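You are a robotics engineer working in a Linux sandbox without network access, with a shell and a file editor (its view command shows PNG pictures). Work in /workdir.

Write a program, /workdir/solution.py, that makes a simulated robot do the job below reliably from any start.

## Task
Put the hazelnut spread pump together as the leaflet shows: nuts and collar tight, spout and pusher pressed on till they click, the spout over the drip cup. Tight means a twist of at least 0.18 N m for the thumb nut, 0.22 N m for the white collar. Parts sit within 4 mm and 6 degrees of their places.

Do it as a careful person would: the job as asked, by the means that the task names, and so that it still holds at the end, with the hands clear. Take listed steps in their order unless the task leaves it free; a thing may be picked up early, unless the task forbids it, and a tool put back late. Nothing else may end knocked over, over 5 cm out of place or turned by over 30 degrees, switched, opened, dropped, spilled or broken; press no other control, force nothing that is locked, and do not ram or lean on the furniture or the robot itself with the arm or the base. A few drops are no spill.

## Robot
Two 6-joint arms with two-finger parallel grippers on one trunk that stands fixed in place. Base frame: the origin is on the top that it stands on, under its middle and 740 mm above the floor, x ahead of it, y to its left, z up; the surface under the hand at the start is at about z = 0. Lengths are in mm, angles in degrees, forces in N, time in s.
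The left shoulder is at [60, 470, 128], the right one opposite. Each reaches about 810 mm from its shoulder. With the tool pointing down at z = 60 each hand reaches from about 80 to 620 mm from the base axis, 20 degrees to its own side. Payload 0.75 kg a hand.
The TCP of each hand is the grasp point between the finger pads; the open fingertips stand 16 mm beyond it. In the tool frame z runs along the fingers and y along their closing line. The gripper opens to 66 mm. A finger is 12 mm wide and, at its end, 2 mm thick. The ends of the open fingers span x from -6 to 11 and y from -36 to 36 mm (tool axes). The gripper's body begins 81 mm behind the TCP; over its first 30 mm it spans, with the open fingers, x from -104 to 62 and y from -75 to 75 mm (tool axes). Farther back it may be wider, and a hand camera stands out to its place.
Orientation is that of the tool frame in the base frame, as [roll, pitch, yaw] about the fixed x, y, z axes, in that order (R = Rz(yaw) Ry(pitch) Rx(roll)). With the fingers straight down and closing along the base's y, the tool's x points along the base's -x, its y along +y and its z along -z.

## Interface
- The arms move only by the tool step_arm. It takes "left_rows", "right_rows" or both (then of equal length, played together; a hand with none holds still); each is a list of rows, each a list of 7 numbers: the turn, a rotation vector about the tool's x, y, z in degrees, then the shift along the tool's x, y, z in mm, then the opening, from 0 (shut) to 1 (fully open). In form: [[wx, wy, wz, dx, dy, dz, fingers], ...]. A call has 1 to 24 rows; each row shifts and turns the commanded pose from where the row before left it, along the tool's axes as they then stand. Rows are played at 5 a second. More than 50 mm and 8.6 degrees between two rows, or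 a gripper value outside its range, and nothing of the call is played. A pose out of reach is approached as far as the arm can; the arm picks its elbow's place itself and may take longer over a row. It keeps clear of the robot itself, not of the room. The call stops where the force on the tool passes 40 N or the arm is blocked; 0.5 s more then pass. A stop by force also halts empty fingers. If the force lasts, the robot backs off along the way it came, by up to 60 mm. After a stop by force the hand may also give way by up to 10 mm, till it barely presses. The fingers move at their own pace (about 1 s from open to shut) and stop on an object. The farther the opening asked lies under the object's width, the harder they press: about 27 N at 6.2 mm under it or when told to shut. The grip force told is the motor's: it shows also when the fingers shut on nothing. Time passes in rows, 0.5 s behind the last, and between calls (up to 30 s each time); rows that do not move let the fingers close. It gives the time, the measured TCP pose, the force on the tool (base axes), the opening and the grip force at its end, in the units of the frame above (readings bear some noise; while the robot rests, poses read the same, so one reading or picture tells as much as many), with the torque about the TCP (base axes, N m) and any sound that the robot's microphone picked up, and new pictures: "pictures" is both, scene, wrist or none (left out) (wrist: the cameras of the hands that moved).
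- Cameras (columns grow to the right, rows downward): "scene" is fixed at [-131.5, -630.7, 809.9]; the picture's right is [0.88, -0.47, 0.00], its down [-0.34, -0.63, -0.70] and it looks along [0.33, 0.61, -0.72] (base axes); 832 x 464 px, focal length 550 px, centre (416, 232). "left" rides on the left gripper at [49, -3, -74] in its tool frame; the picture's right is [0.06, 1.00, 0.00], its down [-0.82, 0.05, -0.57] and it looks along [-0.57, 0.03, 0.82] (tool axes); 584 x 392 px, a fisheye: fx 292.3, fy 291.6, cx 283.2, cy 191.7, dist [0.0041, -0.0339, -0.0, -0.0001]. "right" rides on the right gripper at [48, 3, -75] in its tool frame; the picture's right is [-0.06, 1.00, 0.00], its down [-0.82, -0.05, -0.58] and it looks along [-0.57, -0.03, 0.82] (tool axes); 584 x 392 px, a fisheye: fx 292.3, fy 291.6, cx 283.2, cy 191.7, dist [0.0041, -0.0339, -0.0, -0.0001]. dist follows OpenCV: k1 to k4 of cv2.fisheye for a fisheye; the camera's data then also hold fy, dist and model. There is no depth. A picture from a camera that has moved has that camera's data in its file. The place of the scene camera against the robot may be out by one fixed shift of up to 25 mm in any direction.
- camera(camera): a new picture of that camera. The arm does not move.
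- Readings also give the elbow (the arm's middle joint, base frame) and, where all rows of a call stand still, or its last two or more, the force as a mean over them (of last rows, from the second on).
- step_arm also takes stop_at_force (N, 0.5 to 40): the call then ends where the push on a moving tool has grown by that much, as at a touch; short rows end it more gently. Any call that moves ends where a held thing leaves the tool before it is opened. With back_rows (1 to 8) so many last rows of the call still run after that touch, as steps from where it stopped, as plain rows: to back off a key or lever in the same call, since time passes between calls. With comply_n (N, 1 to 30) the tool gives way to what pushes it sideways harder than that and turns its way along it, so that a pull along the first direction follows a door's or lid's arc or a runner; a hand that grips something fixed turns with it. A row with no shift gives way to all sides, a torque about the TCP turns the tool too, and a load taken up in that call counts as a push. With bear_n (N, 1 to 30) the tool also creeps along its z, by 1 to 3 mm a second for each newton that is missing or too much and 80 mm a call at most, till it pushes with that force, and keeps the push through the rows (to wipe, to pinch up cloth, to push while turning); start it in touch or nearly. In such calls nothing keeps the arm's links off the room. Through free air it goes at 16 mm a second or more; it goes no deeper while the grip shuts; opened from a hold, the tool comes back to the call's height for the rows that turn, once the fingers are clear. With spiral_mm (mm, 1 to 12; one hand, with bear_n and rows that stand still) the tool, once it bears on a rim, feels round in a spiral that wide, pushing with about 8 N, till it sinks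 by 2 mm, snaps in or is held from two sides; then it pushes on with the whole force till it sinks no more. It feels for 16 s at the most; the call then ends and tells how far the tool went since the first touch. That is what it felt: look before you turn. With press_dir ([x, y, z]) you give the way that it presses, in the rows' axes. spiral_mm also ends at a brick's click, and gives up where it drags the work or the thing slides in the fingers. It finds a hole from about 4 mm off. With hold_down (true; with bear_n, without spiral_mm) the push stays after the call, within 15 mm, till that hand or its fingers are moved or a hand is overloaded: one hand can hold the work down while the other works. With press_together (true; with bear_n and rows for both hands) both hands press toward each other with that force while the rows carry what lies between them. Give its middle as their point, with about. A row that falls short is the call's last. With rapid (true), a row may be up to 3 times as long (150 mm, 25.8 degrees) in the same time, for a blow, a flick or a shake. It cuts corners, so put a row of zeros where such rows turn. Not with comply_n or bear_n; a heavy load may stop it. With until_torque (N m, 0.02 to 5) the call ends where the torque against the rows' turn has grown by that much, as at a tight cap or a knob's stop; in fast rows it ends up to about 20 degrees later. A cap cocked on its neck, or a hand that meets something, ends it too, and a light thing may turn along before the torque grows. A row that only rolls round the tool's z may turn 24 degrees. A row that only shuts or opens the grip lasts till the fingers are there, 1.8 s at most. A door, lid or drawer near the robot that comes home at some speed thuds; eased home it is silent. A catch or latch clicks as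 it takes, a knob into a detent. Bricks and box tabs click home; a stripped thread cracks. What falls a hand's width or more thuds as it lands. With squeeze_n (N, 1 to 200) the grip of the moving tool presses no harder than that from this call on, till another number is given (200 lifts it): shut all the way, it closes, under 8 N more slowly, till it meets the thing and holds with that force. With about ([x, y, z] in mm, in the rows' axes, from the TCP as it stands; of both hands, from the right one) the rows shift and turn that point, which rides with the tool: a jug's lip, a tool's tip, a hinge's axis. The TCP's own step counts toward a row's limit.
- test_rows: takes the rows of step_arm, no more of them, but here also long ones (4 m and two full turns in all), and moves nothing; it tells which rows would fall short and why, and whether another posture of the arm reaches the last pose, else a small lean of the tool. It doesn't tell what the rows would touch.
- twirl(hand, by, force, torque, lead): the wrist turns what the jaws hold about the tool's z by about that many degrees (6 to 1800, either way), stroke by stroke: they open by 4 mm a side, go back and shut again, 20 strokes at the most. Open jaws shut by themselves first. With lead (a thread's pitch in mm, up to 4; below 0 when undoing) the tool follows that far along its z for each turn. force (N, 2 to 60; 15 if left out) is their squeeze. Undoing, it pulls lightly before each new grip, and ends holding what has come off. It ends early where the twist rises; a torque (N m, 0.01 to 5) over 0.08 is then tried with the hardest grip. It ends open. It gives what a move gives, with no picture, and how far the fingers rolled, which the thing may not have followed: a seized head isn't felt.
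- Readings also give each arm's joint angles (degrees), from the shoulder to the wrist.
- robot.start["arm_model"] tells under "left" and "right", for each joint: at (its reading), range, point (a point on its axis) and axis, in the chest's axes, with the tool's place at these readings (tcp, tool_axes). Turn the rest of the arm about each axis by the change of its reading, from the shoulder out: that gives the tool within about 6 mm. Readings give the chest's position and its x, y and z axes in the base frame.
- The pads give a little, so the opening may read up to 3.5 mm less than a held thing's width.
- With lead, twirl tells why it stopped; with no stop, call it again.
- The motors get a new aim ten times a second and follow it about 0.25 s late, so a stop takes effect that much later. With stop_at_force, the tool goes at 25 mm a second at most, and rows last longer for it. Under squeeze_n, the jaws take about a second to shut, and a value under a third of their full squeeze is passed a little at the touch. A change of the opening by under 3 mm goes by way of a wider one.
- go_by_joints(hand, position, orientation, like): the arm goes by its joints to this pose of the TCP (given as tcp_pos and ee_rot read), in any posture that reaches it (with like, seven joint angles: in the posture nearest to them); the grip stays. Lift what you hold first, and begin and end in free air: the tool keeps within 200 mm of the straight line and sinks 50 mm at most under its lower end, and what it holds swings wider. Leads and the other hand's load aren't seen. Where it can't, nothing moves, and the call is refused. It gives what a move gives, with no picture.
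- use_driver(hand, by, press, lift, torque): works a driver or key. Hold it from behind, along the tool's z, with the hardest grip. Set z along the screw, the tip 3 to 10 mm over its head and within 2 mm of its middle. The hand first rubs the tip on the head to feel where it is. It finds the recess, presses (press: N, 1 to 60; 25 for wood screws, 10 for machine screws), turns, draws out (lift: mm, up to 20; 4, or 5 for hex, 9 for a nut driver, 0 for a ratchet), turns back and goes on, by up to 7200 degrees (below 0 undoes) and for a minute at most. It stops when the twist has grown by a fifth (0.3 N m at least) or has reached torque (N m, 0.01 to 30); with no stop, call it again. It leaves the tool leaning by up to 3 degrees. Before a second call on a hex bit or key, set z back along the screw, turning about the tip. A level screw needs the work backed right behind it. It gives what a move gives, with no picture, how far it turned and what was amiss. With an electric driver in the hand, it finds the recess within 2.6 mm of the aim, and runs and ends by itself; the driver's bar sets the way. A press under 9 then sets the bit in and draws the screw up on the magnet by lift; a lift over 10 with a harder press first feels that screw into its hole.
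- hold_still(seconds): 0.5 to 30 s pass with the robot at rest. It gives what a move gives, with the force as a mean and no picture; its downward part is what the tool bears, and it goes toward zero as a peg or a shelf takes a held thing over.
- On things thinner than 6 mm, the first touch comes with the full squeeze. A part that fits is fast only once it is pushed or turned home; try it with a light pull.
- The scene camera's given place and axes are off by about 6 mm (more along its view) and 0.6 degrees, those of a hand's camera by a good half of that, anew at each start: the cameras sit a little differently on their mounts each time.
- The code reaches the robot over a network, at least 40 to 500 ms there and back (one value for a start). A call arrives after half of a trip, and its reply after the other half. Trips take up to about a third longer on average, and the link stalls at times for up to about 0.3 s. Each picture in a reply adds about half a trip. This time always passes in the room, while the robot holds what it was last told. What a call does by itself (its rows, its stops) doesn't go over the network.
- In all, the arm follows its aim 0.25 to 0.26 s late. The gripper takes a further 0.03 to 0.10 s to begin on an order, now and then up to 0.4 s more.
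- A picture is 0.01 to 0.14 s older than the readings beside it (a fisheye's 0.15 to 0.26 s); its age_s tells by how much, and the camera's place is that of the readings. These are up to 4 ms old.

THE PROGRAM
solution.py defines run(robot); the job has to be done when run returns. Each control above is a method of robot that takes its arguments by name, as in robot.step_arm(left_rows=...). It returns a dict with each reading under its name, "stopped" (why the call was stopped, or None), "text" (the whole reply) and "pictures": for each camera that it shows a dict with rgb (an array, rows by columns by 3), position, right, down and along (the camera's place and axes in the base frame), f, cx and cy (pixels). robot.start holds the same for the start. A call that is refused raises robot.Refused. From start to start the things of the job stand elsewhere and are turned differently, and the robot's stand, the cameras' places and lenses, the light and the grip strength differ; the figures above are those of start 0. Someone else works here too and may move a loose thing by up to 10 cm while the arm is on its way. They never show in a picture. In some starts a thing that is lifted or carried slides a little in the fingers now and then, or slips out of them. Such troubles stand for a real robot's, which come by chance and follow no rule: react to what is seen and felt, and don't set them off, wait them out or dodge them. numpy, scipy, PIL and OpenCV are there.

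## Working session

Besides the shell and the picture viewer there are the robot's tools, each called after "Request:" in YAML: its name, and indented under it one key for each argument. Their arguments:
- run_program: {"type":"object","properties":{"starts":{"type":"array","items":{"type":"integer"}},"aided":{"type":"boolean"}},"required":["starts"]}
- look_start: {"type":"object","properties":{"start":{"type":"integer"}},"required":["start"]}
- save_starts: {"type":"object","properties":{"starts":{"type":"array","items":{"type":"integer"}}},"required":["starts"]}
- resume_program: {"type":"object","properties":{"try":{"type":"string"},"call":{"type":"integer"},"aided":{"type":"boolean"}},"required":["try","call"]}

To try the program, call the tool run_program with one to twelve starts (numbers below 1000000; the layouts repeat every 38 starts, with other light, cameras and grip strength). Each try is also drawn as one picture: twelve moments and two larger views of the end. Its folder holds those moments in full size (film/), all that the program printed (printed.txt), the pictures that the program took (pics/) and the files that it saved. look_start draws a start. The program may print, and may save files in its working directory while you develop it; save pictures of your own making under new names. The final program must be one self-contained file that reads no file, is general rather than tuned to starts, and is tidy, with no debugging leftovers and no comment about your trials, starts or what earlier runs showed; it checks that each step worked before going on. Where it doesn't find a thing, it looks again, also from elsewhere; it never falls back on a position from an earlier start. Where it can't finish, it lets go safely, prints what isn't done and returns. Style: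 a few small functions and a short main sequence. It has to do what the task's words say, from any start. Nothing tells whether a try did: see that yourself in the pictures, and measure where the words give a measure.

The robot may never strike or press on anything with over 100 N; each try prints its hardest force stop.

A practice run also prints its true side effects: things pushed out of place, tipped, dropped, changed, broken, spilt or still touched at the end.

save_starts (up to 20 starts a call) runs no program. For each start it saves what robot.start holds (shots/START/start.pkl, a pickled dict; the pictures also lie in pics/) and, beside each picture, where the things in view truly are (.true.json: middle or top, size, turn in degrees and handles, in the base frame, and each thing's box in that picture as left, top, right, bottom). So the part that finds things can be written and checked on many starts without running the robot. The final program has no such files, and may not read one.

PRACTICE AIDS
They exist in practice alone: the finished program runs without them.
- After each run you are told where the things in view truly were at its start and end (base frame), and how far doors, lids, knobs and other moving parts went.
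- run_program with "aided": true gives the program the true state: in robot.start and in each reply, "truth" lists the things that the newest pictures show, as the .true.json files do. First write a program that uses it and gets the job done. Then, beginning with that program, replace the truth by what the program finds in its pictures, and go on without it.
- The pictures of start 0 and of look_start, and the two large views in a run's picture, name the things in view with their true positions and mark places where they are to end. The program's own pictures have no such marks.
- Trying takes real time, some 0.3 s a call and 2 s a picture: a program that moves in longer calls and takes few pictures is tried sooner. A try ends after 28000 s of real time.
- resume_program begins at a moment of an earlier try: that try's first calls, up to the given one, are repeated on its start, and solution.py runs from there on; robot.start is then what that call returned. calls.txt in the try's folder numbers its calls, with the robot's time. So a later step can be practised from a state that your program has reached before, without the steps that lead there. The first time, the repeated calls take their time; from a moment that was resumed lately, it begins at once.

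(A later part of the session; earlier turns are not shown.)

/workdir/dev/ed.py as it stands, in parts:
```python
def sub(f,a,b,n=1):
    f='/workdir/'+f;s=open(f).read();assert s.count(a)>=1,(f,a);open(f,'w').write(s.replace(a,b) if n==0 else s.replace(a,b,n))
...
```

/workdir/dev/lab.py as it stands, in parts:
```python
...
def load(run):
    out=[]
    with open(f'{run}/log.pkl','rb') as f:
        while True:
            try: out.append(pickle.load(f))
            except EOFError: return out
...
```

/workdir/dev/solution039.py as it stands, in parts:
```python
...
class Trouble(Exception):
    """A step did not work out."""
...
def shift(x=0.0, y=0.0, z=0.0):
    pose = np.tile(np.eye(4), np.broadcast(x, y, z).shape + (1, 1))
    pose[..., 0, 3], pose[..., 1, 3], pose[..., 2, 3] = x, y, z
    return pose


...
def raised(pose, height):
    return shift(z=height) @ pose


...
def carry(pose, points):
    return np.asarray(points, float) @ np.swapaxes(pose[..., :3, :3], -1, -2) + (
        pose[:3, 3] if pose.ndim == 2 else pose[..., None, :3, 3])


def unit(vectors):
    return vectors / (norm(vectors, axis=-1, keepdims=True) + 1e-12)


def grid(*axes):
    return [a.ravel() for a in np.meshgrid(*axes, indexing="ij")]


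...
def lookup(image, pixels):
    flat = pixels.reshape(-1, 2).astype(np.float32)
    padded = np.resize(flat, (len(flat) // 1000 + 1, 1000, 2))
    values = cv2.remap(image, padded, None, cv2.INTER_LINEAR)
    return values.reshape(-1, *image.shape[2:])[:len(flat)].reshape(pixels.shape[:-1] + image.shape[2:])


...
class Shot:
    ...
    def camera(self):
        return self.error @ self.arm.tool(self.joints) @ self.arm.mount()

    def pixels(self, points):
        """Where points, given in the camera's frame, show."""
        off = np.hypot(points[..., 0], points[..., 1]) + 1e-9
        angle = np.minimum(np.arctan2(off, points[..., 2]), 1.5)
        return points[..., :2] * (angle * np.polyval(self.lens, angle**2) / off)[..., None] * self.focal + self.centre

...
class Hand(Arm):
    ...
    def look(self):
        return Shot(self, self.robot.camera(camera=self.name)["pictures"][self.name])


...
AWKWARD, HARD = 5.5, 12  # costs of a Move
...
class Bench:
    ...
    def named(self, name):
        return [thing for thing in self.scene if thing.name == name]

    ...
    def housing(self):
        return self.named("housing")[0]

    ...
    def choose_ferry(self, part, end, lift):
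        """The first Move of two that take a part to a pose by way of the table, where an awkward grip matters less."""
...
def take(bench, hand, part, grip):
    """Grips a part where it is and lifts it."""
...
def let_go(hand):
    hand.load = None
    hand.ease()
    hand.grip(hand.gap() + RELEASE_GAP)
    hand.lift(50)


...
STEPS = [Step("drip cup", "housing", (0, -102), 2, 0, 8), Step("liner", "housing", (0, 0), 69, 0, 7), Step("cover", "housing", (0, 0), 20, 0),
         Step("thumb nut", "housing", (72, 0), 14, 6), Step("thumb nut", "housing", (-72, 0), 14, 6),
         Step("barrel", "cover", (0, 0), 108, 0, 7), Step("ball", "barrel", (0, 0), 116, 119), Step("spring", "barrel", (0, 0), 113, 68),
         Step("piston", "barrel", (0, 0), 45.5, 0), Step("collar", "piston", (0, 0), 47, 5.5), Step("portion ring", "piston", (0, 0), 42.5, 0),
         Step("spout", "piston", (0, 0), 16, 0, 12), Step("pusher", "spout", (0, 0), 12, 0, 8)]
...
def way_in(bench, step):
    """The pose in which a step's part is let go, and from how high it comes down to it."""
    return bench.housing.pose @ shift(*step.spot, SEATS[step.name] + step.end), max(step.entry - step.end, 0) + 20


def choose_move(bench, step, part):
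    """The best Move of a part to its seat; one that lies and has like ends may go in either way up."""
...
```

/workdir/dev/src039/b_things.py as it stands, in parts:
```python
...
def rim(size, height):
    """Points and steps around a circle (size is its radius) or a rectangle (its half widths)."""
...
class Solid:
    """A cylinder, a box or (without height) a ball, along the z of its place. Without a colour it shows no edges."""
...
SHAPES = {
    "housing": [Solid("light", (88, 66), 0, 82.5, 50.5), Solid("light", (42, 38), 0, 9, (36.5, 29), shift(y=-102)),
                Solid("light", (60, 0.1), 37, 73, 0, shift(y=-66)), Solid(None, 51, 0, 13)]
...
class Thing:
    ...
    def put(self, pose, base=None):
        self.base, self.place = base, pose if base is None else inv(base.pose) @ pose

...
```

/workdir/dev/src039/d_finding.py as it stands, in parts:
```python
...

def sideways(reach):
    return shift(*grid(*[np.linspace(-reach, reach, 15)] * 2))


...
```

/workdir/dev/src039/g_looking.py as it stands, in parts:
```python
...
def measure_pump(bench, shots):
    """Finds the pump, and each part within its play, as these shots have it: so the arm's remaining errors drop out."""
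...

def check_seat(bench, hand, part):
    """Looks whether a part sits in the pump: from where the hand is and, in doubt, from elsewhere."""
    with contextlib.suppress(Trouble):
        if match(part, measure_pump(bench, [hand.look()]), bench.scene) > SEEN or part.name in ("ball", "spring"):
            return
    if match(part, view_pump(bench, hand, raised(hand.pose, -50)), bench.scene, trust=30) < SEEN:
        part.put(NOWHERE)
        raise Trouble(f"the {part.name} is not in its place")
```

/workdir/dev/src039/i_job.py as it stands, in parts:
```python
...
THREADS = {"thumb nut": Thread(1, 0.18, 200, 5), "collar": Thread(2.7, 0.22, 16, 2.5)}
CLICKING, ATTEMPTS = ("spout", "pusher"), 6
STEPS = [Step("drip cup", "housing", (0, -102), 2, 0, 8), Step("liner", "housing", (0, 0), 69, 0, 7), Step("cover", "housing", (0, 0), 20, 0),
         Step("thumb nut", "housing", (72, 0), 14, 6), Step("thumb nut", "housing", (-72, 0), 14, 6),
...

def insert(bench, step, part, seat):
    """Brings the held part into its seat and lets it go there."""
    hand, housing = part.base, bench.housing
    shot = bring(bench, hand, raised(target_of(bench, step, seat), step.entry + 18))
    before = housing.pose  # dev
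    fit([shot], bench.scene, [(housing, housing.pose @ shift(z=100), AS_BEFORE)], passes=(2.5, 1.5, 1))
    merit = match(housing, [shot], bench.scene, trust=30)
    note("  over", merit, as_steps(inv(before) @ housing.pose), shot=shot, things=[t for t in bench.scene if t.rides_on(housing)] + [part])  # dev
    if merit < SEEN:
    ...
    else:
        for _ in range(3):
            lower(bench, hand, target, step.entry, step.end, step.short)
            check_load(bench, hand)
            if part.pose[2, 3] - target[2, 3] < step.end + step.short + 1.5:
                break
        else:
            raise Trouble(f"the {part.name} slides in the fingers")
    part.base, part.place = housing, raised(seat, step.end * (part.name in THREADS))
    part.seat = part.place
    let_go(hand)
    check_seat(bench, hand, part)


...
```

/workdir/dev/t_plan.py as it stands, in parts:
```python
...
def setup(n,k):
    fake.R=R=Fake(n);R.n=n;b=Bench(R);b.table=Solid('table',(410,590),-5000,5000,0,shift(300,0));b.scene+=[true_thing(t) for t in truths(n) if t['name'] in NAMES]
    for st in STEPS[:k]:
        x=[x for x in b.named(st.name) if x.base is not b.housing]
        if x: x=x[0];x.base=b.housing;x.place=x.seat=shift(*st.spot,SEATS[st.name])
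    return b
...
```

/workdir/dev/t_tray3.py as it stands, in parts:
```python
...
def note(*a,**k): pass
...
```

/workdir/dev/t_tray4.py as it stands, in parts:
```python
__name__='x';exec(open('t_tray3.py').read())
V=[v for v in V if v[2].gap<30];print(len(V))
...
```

View /tmp/a.png

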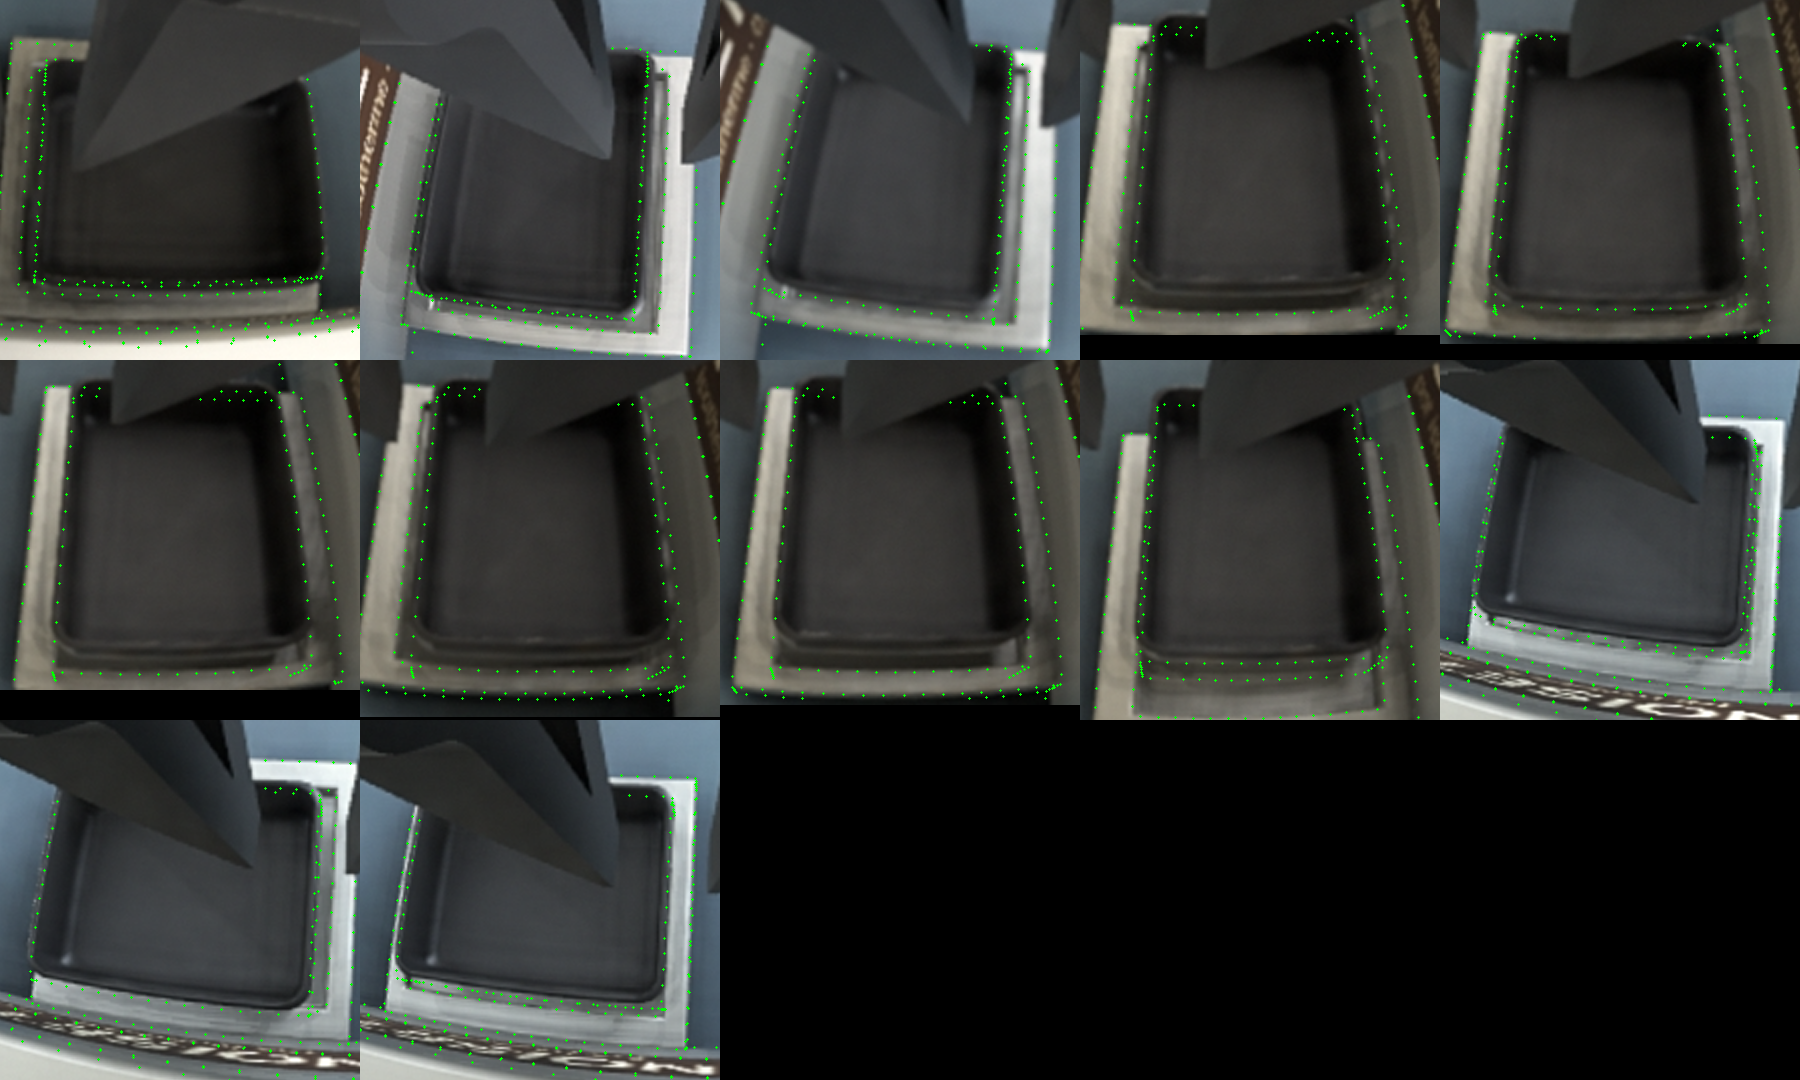

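```bash
cd /workdir; python3 - <<'E'
import sys;sys.path.insert(0,'dev')
from ed import sub
sub('src/b_things.py','Solid("light", (42, 38), 0, 9, (36.5, 29), shift(y=-102))','Solid("light", (42, 37), 0, 11, (36.2, 28.8), shift(y=-103))')
sub('src/i_job.py','(0, -102), 2, 0, 8)','(0, -103), 4, 0, 8)')
sub('src/g_looking.py','''def check_seat(''','''def cup_offset(bench, cup, shot):
    """Finds the drip cup on its tray by the dark inside of its rim; gives how far it stands off its seat."""
    measure_pump(bench, [shot])
    edge, places, dark = rim((32.5, 25), 17.5), sideways(10, 41) @ cup.seat, 1 / (shot.rgb[..., 1] + np.float32(4))
    poses = inv(shot.camera()) @ bench.housing.pose @ places
    inner, outer = (shot.pixels(carry(poses, edge[:, :3] + np.cross(unit(edge[:, 3:]), (0, 0, out)))) for out in (-1.5, 1.5))
    merit = (lookup(dark, inner) - lookup(dark, outer)) * lookup(shot.clear, inner) * lookup(shot.clear, outer)
    cup.place = places[merit.sum(1).argmax()]
    note("  cup", (cup.place - cup.seat)[:2, 3], shot=shot, things=[cup])  # dev
    return abs(cup.place - cup.seat).max()


def check_seat(''')
sub('src/d_finding.py','''def sideways(reach):
    return shift(*grid(*[np.linspace(-reach, reach, 15)] * 2))''','''def sideways(reach, count=15):
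    return shift(*grid(*[np.linspace(-reach, reach, count)] * 2))''')
sub('src/i_job.py','''    part.base, part.place = housing, raised(seat, step.end * (part.name in THREADS))
    part.seat = part.place
    let_go(hand)
    check_seat(bench, hand, part)
''','''    leave_in_pump(bench, hand, raised(seat, step.end * (part.name in THREADS)))
''')
sub('src/i_job.py','''def insert(bench''','''def leave_in_pump(bench, hand, seat):
    """Lets the load go in its seat and checks it there; a drip cup that has stayed on its tray's rim is taken off again."""
    part, grip, origin = hand.load, inv(hand.load.place), hand.taken_from
    part.base, part.place, part.seat = bench.housing, seat, seat
    let_go(hand)
    check_seat(bench, hand, part)
    if part.name == "drip cup" and cup_offset(bench, part, hand.look()) > 3.4 + len(part.gripped_as) / 2:
        take(bench, hand, part, grip)
        hand.taken_from = origin
        raise Trouble("the drip cup has not gone into its tray")


def insert(bench''')
E
cd dev; cat > t_tray5.py <<'E'
__name__='x';exec(open('t_tray3.py').read())
V=[v for v in V if v[2].gap<30];R=[]
for run,b,s,P,cup,t,tilt in V:
    b.housing.put(P);s.error=np.eye(4);o=cup_offset(b,cup,s);R.append([o,norm(t),t[2],*((cup.place-cup.seat)[:2,3]-t[:2])])
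R=np.array(R);f=R[:,2]<.5;print(np.sort(R[f,0]));print(R[~f].T)
E
OMP_NUM_THREADS=1 python3 t_tray5.py
```

```text
69
[0.5 0.5 0.5 0.5 0.5 1.  1.  1.  1.5 1.5 1.5 1.5 1.5 1.5 1.5 1.5 1.5 1.5 2.  2.  2.  2.5 2.5 2.5 2.5 3.  3.  3.5 3.5 4.5 5.  5. ]
[[ 2.   4.5  2.   6.5 10.   9.   6.5  6.   6.5  7.5  5.   7.   5.5]
 [ 3.6  5.1  3.7  7.1 11.2 10.1  8.5  8.1  7.8  6.8  7.   8.   6.4]
 [ 2.   2.   2.   2.   2.   2.   2.   2.   2.   2.   2.   2.   2. ]
 [ 1.9  0.9 -1.1  0.3  0.8 -1.4 -0.6 -1.8 -1.4 -1.3 -1.4 -0.7 -0.6]
 [-1.5 -0.1 -1.5 -1.4 -0.8 -0.9 -1.5 -0.4 -1.   1.  -0.2  0.2 -0.4]]
```

```bash
cd /workdir/dev; cat t_plan3.py | head -30; cat t_inview.py | head -20
```

```text
from t_plan import *
for n,k,k0 in [(4,9,9),(4,9,0),(15,11,11),(15,11,0),(19,7,7),(37,8,8)]:
    b=setup(n,k0);part=b.named(STEPS[k].name)[0];grips,cost=grips_of(part);w=GRIPS[part.name].width;out=[]
    print(n,part.name,k0,part.pose[:3,3],part.pose[:3,2],-part.pose[:3,1],[(t.name,round(float(t.distance(carry(part.pose,part.hull)).min()))) for t in b.scene if t is not part and t.distance(carry(part.pose,part.hull)).min()<70])
    balls=np.vstack([finger_balls(min(w+18,66)),BODY_BALLS])
    for h in b.hands:
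        T=part.pose@grips;ok=np.isfinite(cost)&(abs(T[...,2,1])<.15);room=np.full(cost.shape,99.)
        for z in (45,22,0):
            q,reach=h.solve(raised(T,z));ok&=~(((q<WORK_RANGE[:,0])|(q>WORK_RANGE[:,1])).any(-1)|(reach>FARTHEST))
            if ok.any(): room[ok]=np.minimum(room[ok],b.clearance(h,q[ok],min(w+18,66),part))
        for i,j in np.argwhere(ok):
            P=carry(T[i,j],balls[:,:3]);d=[(round((t.distance(P)-balls[:,3]).min(),1),t.name,balls[(t.distance(P)-balls[:,3]).argmin()].round().tolist()) for t in b.scene if t is not part]
            out.append((round(room[i,j],1),h.name,TURNS[i],LEANS[j%len(LEANS)],min(d),round(P[:,2].min(),1)))
    for o in sorted(out)[::-1][:5]: print('   ',o)
exec(open('/workdir/dev/harness.py').read())
def note(*a,**k): pass
rows=[]
for run in sorted(glob.glob('/workdir/runs/03[135]_start*')):
    f=open(run+'/states.pkl','rb');L=open(run+'/log.txt').read();prev=None
    while True:
        try: st=pickle.load(f)
        except EOFError: break
        if st['tag'].strip()=='on table' and prev!='on table':
            q=st['joints'];h=st['hands'][st['hand']=='right'];T=shift(*h['errors'][6:9])@links(h['side'],q+h['errors'][:6])[2];lean=np.degrees(np.arcsin(-T[2,0]))
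            if lean>28 or lean<-28:
                b=revive(st);H=b.hands[st['hand']=='right'];p=min([t for t in b.scene if t.name in GRIPS],key=lambda t:t.distance(carry(T,[GRIP_POINT[:3,3]])-(0,0,45))[0])
                c=carry(inv(T@H.mount()),p.centre());m=re.search(f"<{st['n']}> +on table ([0-9.]+)",L).group(1)
                rows.append((round(np.degrees(np.arctan2(c[1],c[2]))),round(lean),p.name,m,(carry(T,GRIP_POINT[:3,3])-p.centre()).round(),run[-12:]))
        prev=st['tag'].strip()
rows.sort(key=lambda r:r[0])
for r in rows[:22]+rows[-3:]: print(*r)
```

```bash
cd /workdir; ls; ls dev; wc -l src/*.py; diff -r dev/src039 src | head -200
```

```text
dev
pics
runs
shots
solution.py
src
start0
__pycache__
before.py
boxfit.py
build.py
bundle0.py
cache
common.py
cover.py
cover2.py
crops.py
dim.json
dims.py
drift.py
ed.py
env.py
errfit.py
errfit2.py
fake.py
fing.py
fit1.py
harness.py
lab.py
layouts.py
lg.sh
mech.py
mont.py
notes.py
plot.py
probe.py
sheet.py
show1.py
solution039.py
src028
src029
src032
src035
src038
src039
src_v1
src_v2
src_v3
t_angle.py
t_bundle.py
t_cal.py
t_coil.py
t_col.py
t_cup.py
t_events.py
t_final.py
t_find.py
t_fit.py
t_house.py
t_inview.py
t_k.py
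t_k2.py
t_lag.py
t_lag2.py
t_leaf.py
t_load.py
t_log.py
t_lying.py
t_mem.py
t_o2.py
t_ortho.py
t_over.py
t_parts.py
t_plan.py
t_plan2.py
t_plan3.py
t_probe.py
t_probe2.py
t_prof.py
t_r2.py
t_relay.py
t_self.py
t_settle.py
t_show.py
t_smoke.py
t_spout.py
t_spring.py
t_survey.py
t_tau.py
t_tray0.py
t_tray1.py
t_tray2.py
t_tray3.py
t_tray4.py
t_tray5.py
t_truecam.py
t_tw.py
t_tw2.py
t_why.py
t_yaw.py
truth.py
unused.py
v2.py
v3.py
views.py
vis0.py
  147 src/a_geometry.py
  185 src/b_things.py
  206 src/c_camera.py
  197 src/d_finding.py
  192 src/e_hand.py
  191 src/f_planning.py
  173 src/g_looking.py
  207 src/h_handling.py
  147 src/i_job.py
 1645 total
diff -r dev/src039/b_things.py src/b_things.py
93c93
<     "housing": [Solid("light", (88, 66), 0, 82.5, 50.5), Solid("light", (42, 38), 0, 9, (36.5, 29), shift(y=-102)),
---
>     "housing": [Solid("light", (88, 66), 0, 82.5, 50.5), Solid("light", (42, 37), 0, 11, (36.2, 28.8), shift(y=-103)),
diff -r dev/src039/d_finding.py src/d_finding.py
150,151c150,151
< def sideways(reach):
<     return shift(*grid(*[np.linspace(-reach, reach, 15)] * 2))
---
> def sideways(reach, count=15):
>     return shift(*grid(*[np.linspace(-reach, reach, count)] * 2))
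diff -r dev/src039/g_looking.py src/g_looking.py
153a154,165
> def cup_offset(bench, cup, shot):
>     """Finds the drip cup on its tray by the dark inside of its rim; gives how far it stands off its seat."""
>     measure_pump(bench, [shot])
>     edge, places, dark = rim((32.5, 25), 17.5), sideways(10, 41) @ cup.seat, 1 / (shot.rgb[..., 1] + np.float32(4))
>     poses = inv(shot.camera()) @ bench.housing.pose @ places
>     inner, outer = (shot.pixels(carry(poses, edge[:, :3] + np.cross(unit(edge[:, 3:]), (0, 0, out)))) for out in (-1.5, 1.5))
>     merit = (lookup(dark, inner) - lookup(dark, outer)) * lookup(shot.clear, inner) * lookup(shot.clear, outer)
>     cup.place = places[merit.sum(1).argmax()]
>     note("  cup", (cup.place - cup.seat)[:2, 3], shot=shot, things=[cup])  # dev
>     return abs(cup.place - cup.seat).max()
> 
> 
diff -r dev/src039/i_job.py src/i_job.py
9c9
< STEPS = [Step("drip cup", "housing", (0, -102), 2, 0, 8), Step("liner", "housing", (0, 0), 69, 0, 7), Step("cover", "housing", (0, 0), 20, 0),
---
> STEPS = [Step("drip cup", "housing", (0, -103), 4, 0, 8), Step("liner", "housing", (0, 0), 69, 0, 7), Step("cover", "housing", (0, 0), 20, 0),
58a59,70
> def leave_in_pump(bench, hand, seat):
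>     """Lets the load go in its seat and checks it there; a drip cup that has stayed on its tray's rim is taken off again."""
>     part, grip, origin = hand.load, inv(hand.load.place), hand.taken_from
>     part.base, part.place, part.seat = bench.housing, seat, seat
>     let_go(hand)
>     check_seat(bench, hand, part)
>     if part.name == "drip cup" and cup_offset(bench, part, hand.look()) > 3.4 + len(part.gripped_as) / 2:
>         take(bench, hand, part, grip)
>         hand.taken_from = origin
>         raise Trouble("the drip cup has not gone into its tray")
> 
> 
84,87c96
<     part.base, part.place = housing, raised(seat, step.end * (part.name in THREADS))
<     part.seat = part.place
<     let_go(hand)
<     check_seat(bench, hand, part)
---
>     leave_in_pump(bench, hand, raised(seat, step.end * (part.name in THREADS)))
```

```bash
cd /workdir; cat src/i_job.py; cat dev/harness.py; cat dev/t_plan.py
```

```text
# ---------------------------------------------------------------- the job

Step = collections.namedtuple("Step", "name onto spot entry end short", defaults=[3.5])
Thread = collections.namedtuple("Thread", "pitch tight squeeze step")
SEATS = {"drip cup": 7, "liner": 13.5, "cover": 107, "thumb nut": 113, "barrel": 23, "ball": 30, "spring": 32, "piston": 99.5,
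         "collar": 121, "portion ring": 149, "spout": 177.5, "pusher": 203}
THREADS = {"thumb nut": Thread(1, 0.18, 200, 5), "collar": Thread(2.7, 0.22, 16, 2.5)}
CLICKING, ATTEMPTS = ("spout", "pusher"), 6
STEPS = [Step("drip cup", "housing", (0, -103), 4, 0, 8), Step("liner", "housing", (0, 0), 69, 0, 7), Step("cover", "housing", (0, 0), 20, 0),
         Step("thumb nut", "housing", (72, 0), 14, 6), Step("thumb nut", "housing", (-72, 0), 14, 6),
         Step("barrel", "cover", (0, 0), 108, 0, 7), Step("ball", "barrel", (0, 0), 116, 119), Step("spring", "barrel", (0, 0), 113, 68),
         Step("piston", "barrel", (0, 0), 45.5, 0), Step("collar", "piston", (0, 0), 47, 5.5), Step("portion ring", "piston", (0, 0), 42.5, 0),
         Step("spout", "piston", (0, 0), 16, 0, 12), Step("pusher", "spout", (0, 0), 12, 0, 8)]


def target_of(bench, step, seat):
    """The seat in the pump, shifted with the top of the part that it goes onto."""
    onto, pose = bench.named(step.onto)[0], bench.housing.pose @ seat
    if onto is bench.housing:
        return pose
    top = (0, 0, onto.hull[:, 2].max())
    return shift(*(carry(onto.pose, top) - carry(bench.housing.pose @ onto.seat, top))[:2]) @ pose


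def way_in(bench, step):
    """The pose in which a step's part is let go, and from how high it comes down to it."""
    return bench.housing.pose @ shift(*step.spot, SEATS[step.name] + step.end), max(step.entry - step.end, 0) + 20


def choose_move(bench, step, part):
    """The best Move of a part to its seat; one that lies and has like ends may go in either way up."""
    poses = [part.pose]
    if part.name in ("spring", "portion ring") and part.lies():
        poses.append(part.pose @ about(shift(*part.middle), turn("y", 180)))
    move, pose = min(((bench.choose_grip(part, pose, *way_in(bench, step)), pose) for pose in poses), key=lambda m: m[0].cost)
    part.put(pose, part.base)
    return move


def fetch(bench, step, part):
    """Takes a part in a grip that also suits its seat, if need be by way of the table; gives the seat as turned for that grip."""
    if part.lies() and choose_move(bench, step, part).cost > HARD and bench.choose_ferry(part, *way_in(bench, step)).cost > HARD:
        if (detour := bench.choose_relaying(part)).hand:
            ferry(bench, part, detour)
    move = choose_move(bench, step, part)
    if move.cost > AWKWARD and part.name != "ball" and (detour := bench.choose_ferry(part, *way_in(bench, step))).cost < move.cost:
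        ferry(bench, part, detour)
        move = choose_move(bench, step, part)
    if move.hand is None:
        part.miss()
        raise Trouble(f"no hand can take the {part.name} to its place")
    note("==", step.name, move.cost, move.hand.name, move.hand.solve(part.pose @ move.grip), move.hand.solve(move.end @ move.grip), "lean", np.degrees(np.arcsin(-move.grip[2, 0])))  # dev
    seat = raised(inv(bench.housing.pose) @ move.end, -step.end)
    view_pump(bench, move.hand, raised(move.end, step.entry - step.end) @ move.grip)
    take(bench, move.hand, part, move.grip)
    return seat


def leave_in_pump(bench, hand, seat):
    """Lets the load go in its seat and checks it there; a drip cup that has stayed on its tray's rim is taken off again."""
    part, grip, origin = hand.load, inv(hand.load.place), hand.taken_from
    part.base, part.place, part.seat = bench.housing, seat, seat
    let_go(hand)
    check_seat(bench, hand, part)
    if part.name == "drip cup" and cup_offset(bench, part, hand.look()) > 3.4 + len(part.gripped_as) / 2:
        take(bench, hand, part, grip)
        hand.taken_from = origin
        raise Trouble("the drip cup has not gone into its tray")


def insert(bench, step, part, seat):
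    """Brings the held part into its seat and lets it go there."""
    hand, housing = part.base, bench.housing
    shot = bring(bench, hand, raised(target_of(bench, step, seat), step.entry + 18))
    before = housing.pose  # dev
    fit([shot], bench.scene, [(housing, housing.pose @ shift(z=100), AS_BEFORE)], passes=(2.5, 1.5, 1))
    merit = match(housing, [shot], bench.scene, trust=30)
    note("  over", merit, as_steps(inv(before) @ housing.pose), shot=shot, things=[t for t in bench.scene if t.rides_on(housing)] + [part])  # dev
    if merit < SEEN:
        raise Trouble("the pump is not where it was")
    target, hand.clicks = target_of(bench, step, seat), 0
    if part.name in CLICKING:
        lower(bench, hand, target, step.entry, step.end, step.short)
        with contextlib.suppress(Trouble):
            press_home(hand, target)
        if not hand.clicks:
            raise Trouble(f"the {part.name} does not click")
    else:
        for _ in range(3):
            lower(bench, hand, target, step.entry, step.end, step.short)
            check_load(bench, hand)
            if part.pose[2, 3] - target[2, 3] < step.end + step.short + 1.5:
                break
        else:
            raise Trouble(f"the {part.name} slides in the fingers")
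    leave_in_pump(bench, hand, raised(seat, step.end * (part.name in THREADS)))


def clear_hands(bench):
    """Puts back what the hands hold, and takes them out of the way."""
    for hand in bench.hands:
        if hand.holds():
            hand.lift(40)
            set_down(bench, hand, *hand.taken_from)
        elif hand.opening == 0:
            if hand.load:
                hand.load.put(NOWHERE)
            let_go(hand)
    for hand in bench.hands:
        bench.park(hand)


def do_step(bench, step):
    """Does a step of the leaflet, as far as it is not done; after trouble it first looks over the table."""
    if bench.troubled:
        clear_hands(bench)
        find_things(bench, look_over_table(bench))
    loose = [t for t in bench.named(step.name) if t.base is not bench.housing]
    part = next((t for t in bench.named(step.name) if t not in loose and np.allclose(t.seat[:2, 3], step.spot)), None)
    if part is None:
        part = min(loose, key=lambda t: choose_move(bench, step, t).cost) if len(loose) > 1 else loose[0]
        insert(bench, step, part, fetch(bench, step, part))
    if part.name in THREADS:
        screw(bench, part)
    if part.name in CLICKING:
        point_spout(bench, part)


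def persist(work, bench, *details):
    """Does some work, trying again after trouble; tells whether it got done."""
    for attempt in range(ATTEMPTS):
        bench.troubled = attempt > 0
        try:
            work(bench, *details)
            return True
        except (Trouble, bench.robot.Refused) as trouble:
            print(f"Trouble: {trouble}")
            note("TROUBLE", trouble)  # dev
    return False


def run(robot):
    bench, to_do = Bench(robot), STEPS
    if persist(survey, bench):
        to_do = list(itertools.dropwhile(lambda step: persist(do_step, bench, step), STEPS))
        persist(clear_hands, bench)
    print("Not done: " + ", ".join(step.name for step in to_do) if to_do else "The pump is put together.")
"""Runs the src modules with logging (development only)."""
import sys,glob,pickle,time,os,traceback,hashlib,resource
sys.path.insert(0,'/workdir/dev')
for f in sorted(glob.glob('/workdir/src/*.py')): exec(compile(open(f).read(),f,'exec'))
from lab import Log,load
exec(open('/workdir/dev/common.py').read())
cv2.setNumThreads(1)
np.set_printoptions(precision=1,suppress=True,linewidth=250,legacy='1.25')
LOG=[];DEV=dict(n=0,bench=None,calls=0,truth=[],t=0,cap=1e9,out=None,states=None,fresh=0)
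class TimeUp(BaseException): pass
def say(*a):
    if DEV['out'] is None: DEV['out']=open('log.txt','w')
    print(*a,file=DEV['out'],flush=True)
class Rec(Log):
    def __getattr__(s,n):
        g=Log.__getattr__(s,n)
        def f(**kw):
            if DEV['t']>DEV['cap']: raise TimeUp
            try: r=g(**kw)
            except s.Refused as e: say('   REFUSED',n,e);raise
            DEV['calls']+=1;DEV['t']=r.get('time',DEV['t'])
            if r.get('truth'): DEV['truth']=r['truth']
            ex=[l for l in r['text'].split('\n') if l and not l.startswith(('left_','right_','chest','time','truth','stopped','stops so','head pan')) and 'stops so far' not in l and 'allow a turn' not in l]
            if ex and n not in('camera','test_rows') or 'click' in r['text']: say('   TEXT',DEV['calls'],n,ex)
            if r.get('stopped'): say('   STOP',DEV['calls'],r['stopped'][:150])
            return r
        return f
def state(b):
    idx={id(o):i for i,o in enumerate(b.hands+b.scene)}
    return dict(calls=DEV['calls'],table=b.table and (b.table.size,b.table.place),surveys=b.surveys,
      hands=[{k:(idx.get(id(v)) if k=='load' else (v[0],idx.get(id(v[1]))) if k=='taken_from' else {a:c for a,c in v.items() if a not in('pictures','truth')} if k=='reply' else v) for k,v in h.__dict__.items() if k not in('robot','other')} for h in b.hands],
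      scene=[(t.name,idx.get(id(t.base)),t.place,t.seat) for t in b.scene])
def note(*a,shot=None,things=(),parts=False,quiet=False):
    a=[round(float(x),2) if isinstance(x,(float,np.floating)) else x for x in a];b=DEV['bench']
    if shot is not None:
        DEV['n']+=1;a=[f"<{DEV['n']}>"]+a;im=draw(shot,list(things),b.scene);cv2.imwrite(f"n{DEV['n']:03d}.jpg",im,[1,90])
        if DEV['states'] is None: DEV['states']=open('states.pkl','wb')
        pickle.dump(dict(state(b),n=DEV['n'],call=shot.call,hand=shot.arm.name,joints=shot.joints,gap=shot.gap,error=shot.error,truth=DEV['truth'],tag=a[1]),DEV['states']);DEV['states'].flush()
        if parts: a.append(' '.join(f"{t.name[:4]}:{match(t,[shot],b.scene):.2f}" for t in things[1:]))
    for t in things[-1:]: a.append(true_note(t))
    say(f"[{DEV['calls']} {DEV['t']:.0f}]",*a)
_look=Hand.look
def look(s): x=_look(s);x.call=DEV['calls'];return x
Hand.look=look
def true_note(t):
    T=[x for x in DEV['truth'] if NAMES.get(x['name'])==t.name]
    if not T: return ''
    x=min(T,key=lambda x:norm(x['centre']-t.centre()));H=[h for h in DEV['truth'] if 'housing' in h['name']];B=DEV['bench'].housing
    if H and norm((t.centre()-B.pose[:3,3])[:2])<150 and (t.base is not None):
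        Hp=true_pose(H[0]);return f"| mine {carry(inv(B.pose),t.centre())} t{np.degrees(np.arccos(min(1,t.pose[2,2]))):.1f} true {carry(inv(Hp),x['centre'])} t{x['tilt']} y{(x['yaw']-H[0]['yaw']+180)%360-180:.0f} {x['foot_top_z']}"
    return f"| mine-true {t.centre()-x['centre']} t{np.degrees(np.arccos(min(1,t.pose[2,2]))):.1f}/{x['tilt']}"
def save(bench,name): pickle.dump(state(bench),open(name,'wb'));say('saved',name,'at call',DEV['calls'])
def revive(st,robot=None):
    b=Bench.__new__(Bench);b.robot=robot;b.hands=[Hand.__new__(Hand) for _ in SIDES];b.scene=[Thing(n,p) for n,_,p,_ in st['scene']];O=b.hands+b.scene;b.surveys=st['surveys'];b.troubled=False
    for t,(_,i,_,seat) in zip(b.scene,st['scene']): t.base=None if i is None else O[i];t.seat=seat
    for h,d in zip(b.hands,st['hands']):
        h.allowed={};h.__dict__.update(d);h.robot=robot;h.load=None if d['load'] is None else O[d['load']]
        if 'taken_from' in d: h.taken_from=(d['taken_from'][0],None if d['taken_from'][1] is None else O[d['taken_from'][1]])
    b.hands[0].other,b.hands[1].other=b.hands[::-1]
    b.table=Solid('table',st['table'][0],-5000,5000,0,st['table'][1]);DEV['bench']=b;DEV['calls']=st['calls'];return b
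def restore(robot,name): return revive(pickle.load(open(name,'rb')),robot)
def trial(robot,steps,cap,skippable=(),bench=None):
    robot=Rec(robot);DEV['cap']=cap;out=[];t0=time.time()
    if bench: b=restore(robot,bench)
    else: DEV['bench']=b=Bench(robot)
    try:
        if not bench:
            assert persist(survey,b);save(b,'survey.pkl')
        for i in steps:
            t=DEV['t'];ok=persist(do_step,b,STEPS[i]);out.append(f"{STEPS[i].name[:4]}{'' if ok else ' FAIL'} {DEV['t']-t:.0f}");save(b,f'step{i}.pkl')
            if not ok:
                persist(clear_hands,b)
                if i not in skippable: break
        persist(clear_hands,b)
    except TimeUp: out.append('TIME UP')
    except Exception: say(traceback.format_exc());out.append('CRASH '+traceback.format_exc()[-300:])
    print(' | '.join(out),f"| sim {DEV['t']:.0f} real {time.time()-t0:.0f} cpu {time.process_time():.0f} rss {resource.getrusage(0).ru_maxrss//1024}")
def drop_test(robot,cap):
    robot=Rec(robot);DEV['cap']=cap;DEV['bench']=b=Bench(robot);out=[]
    def ends(st): return b.housing.pose@shift(*st.spot,SEATS[st.name]+st.end),max(st.entry-st.end,0)+20
    def drop(b,st):
        if b.troubled: clear_hands(b);return
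        part=b.named(st.name)[-1 if st.spot[0]<0 else 0];m=choose_move(b,st,part)
        if m.cost>5.5: m=min(m,b.choose_grip(part,part.pose,part.pose,45),key=lambda m:m.cost)
        if m.hand is None: return
        note('== drop',st.name,m.cost);h=m.hand;take(b,h,part,m.grip);h.load=None;part.put(NOWHERE)
        h.grip(h.gap()+4);h.call('hold_still',seconds=1);let_go(h)
    def right(b,st,part):
        if b.troubled: clear_hands(b);return
        f=b.choose_ferry(part,*ends(st));note('== right',st.name,f.cost,f.hand and np.degrees(np.arcsin(-f.grip[2,0])),'direct',choose_move(b,st,part).cost,things=[part])
        if f.hand is None: out.append(st.name[:4]+' nohand');return
        take(b,f.hand,part,f.grip);set_down(b,f.hand,f.end);x=f.hand.look();note('  after',match(part,[x],b.scene),shot=x,things=[part]);out.append(st.name[:4]+' set')
    try:
        assert persist(survey,b);save(b,'survey.pkl')
        for st in STEPS[::-1]: persist(drop,b,st)
        clear_hands(b);save(b,'dropped.pkl');find_things(b,look_over_table(b));save(b,'found.pkl')
        for st in STEPS:
            part=b.named(st.name)[-1 if st.spot[0]<0 else 0]
            if part.pose[2,2]<.5 and st.name!='ball': persist(right,b,st,part)
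        persist(clear_hands,b)
    except TimeUp: out.append('TIME UP')
    except Exception: say(traceback.format_exc());out.append('CRASH '+traceback.format_exc()[-300:])
    print(' | '.join(out),f"| sim {DEV['t']:.0f}")
def with_drops(names):
    global take
    real,left=take,set(names)
    def take(b,h,part,grip):
        real(b,h,part,grip)
        if part.name in left:
            left.discard(part.name);h.grip(h.gap()+5);h.call('hold_still',seconds=1);h.grip(0);raise Trouble('TEST DROP '+part.name[:4])
import fake
from fake import *
def setup(n,k):
    fake.R=R=Fake(n);R.n=n;b=Bench(R);b.table=Solid('table',(410,590),-5000,5000,0,shift(300,0));b.scene+=[true_thing(t) for t in truths(n) if t['name'] in NAMES]
    for st in STEPS[:k]:
        x=[x for x in b.named(st.name) if x.base is not b.housing]
        if x: x=x[0];x.base=b.housing;x.place=x.seat=shift(*st.spot,SEATS[st.name])
    return b
if __name__=='__main__':
  for n,k in eval(sys.argv[1]):
    b=setup(n,k);st=STEPS[k];part=[x for x in b.named(st.name) if x.base is not b.housing][0];grips,cost=grips_of(part);w=GRIPS[part.name].width
    print(n,st.name,part.pose[:3,3],part.pose[2,2],'pump',b.housing.pose[:3,3],np.degrees(np.arctan2(*b.housing.pose[1::-1,0])),[(t.name,round(float(t.distance(carry(part.pose,part.hull)).min()))) for t in b.scene if t is not part and t.distance(carry(part.pose,part.hull)).min()<60])
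    end=b.housing.pose@shift(*st.spot,SEATS[st.name]+st.end)
    for h in b.hands:
        a=cost+b.strain(h,part,part.pose@grips,45,min(w+APPROACH_GAP,66));c=cost+b.strain(h,part,end@grips,max(st.entry-st.end,0)+20,min(w+RELEASE_GAP,66))
        print(' ',h.name,'take',a.min(0)[:len(LEANS)],'\n   leave',c.min(0)[:len(LEANS)])
    print('  ferry',b.choose_ferry(part,end,max(st.entry-st.end,0)+20)[:2])
```

```bash
cd /workdir; cp dev/solution039.py solution.py; cd dev; cat > t_cupcost.py <<'E'
from t_plan import *
for n in range(38):
    b=setup(n,0); part=b.named('drip cup')[0]
    m=choose_move(b,STEPS[0],part)
    print(n, round(float(m.cost),2), m.hand and m.hand.name, m.hand and round(float(np.degrees(np.arcsin(-m.grip[2,0])))), 'ferry' , round(float(b.choose_ferry(part,*way_in(b,STEPS[0])).cost),2) if m.cost>AWKWARD else '',flush=True)
print(AWKWARD,HARD)
E
time OMP_NUM_THREADS=1 python3 t_cupcost.py
```

```text
0 3.01 left 0 ferry 
1 2.46 left 0 ferry 
2 3.21 left 0 ferry 
3 2.58 left 0 ferry 
4 2.91 left 0 ferry 
5 2.65 left 0 ferry 
6 3.08 left 0 ferry 
7 inf None None ferry 5.72
8 3.23 left 0 ferry 
9 2.68 left 0 ferry 
10 3.92 left 8 ferry 
11 2.56 left 0 ferry 
12 3.18 left 0 ferry 
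13 2.47 left 0 ferry 
14 2.39 left 0 ferry 
15 2.55 left 0 ferry 
16 2.68 left 0 ferry 
17 3.27 left 8 ferry 
18 2.36 left 0 ferry 
19 2.47 left 0 ferry 
20 2.43 left 0 ferry 
21 7.81 left 24 ferry 6.82
22 6.79 left 32 ferry 6.99
23 inf None None ferry 5.63
24 2.86 left 0 ferry 
25 2.75 right 0 ferry 
26 2.71 left 0 ferry 
27 2.63 left 0 ferry 
28 3.31 left 0 ferry 
29 2.58 left 0 ferry 
30 2.69 left 0 ferry 
31 2.33 left 0 ferry 
32 2.36 left 0 ferry 
33 3.29 left 8 ferry 
34 2.55 left 0 ferry 
35 3.34 left 0 ferry 
36 2.39 left 0 ferry 
37 2.53 left 0 ferry 
5.5 12
real	0m22.191s
user	0m21.260s
sys	0m0.429s
```

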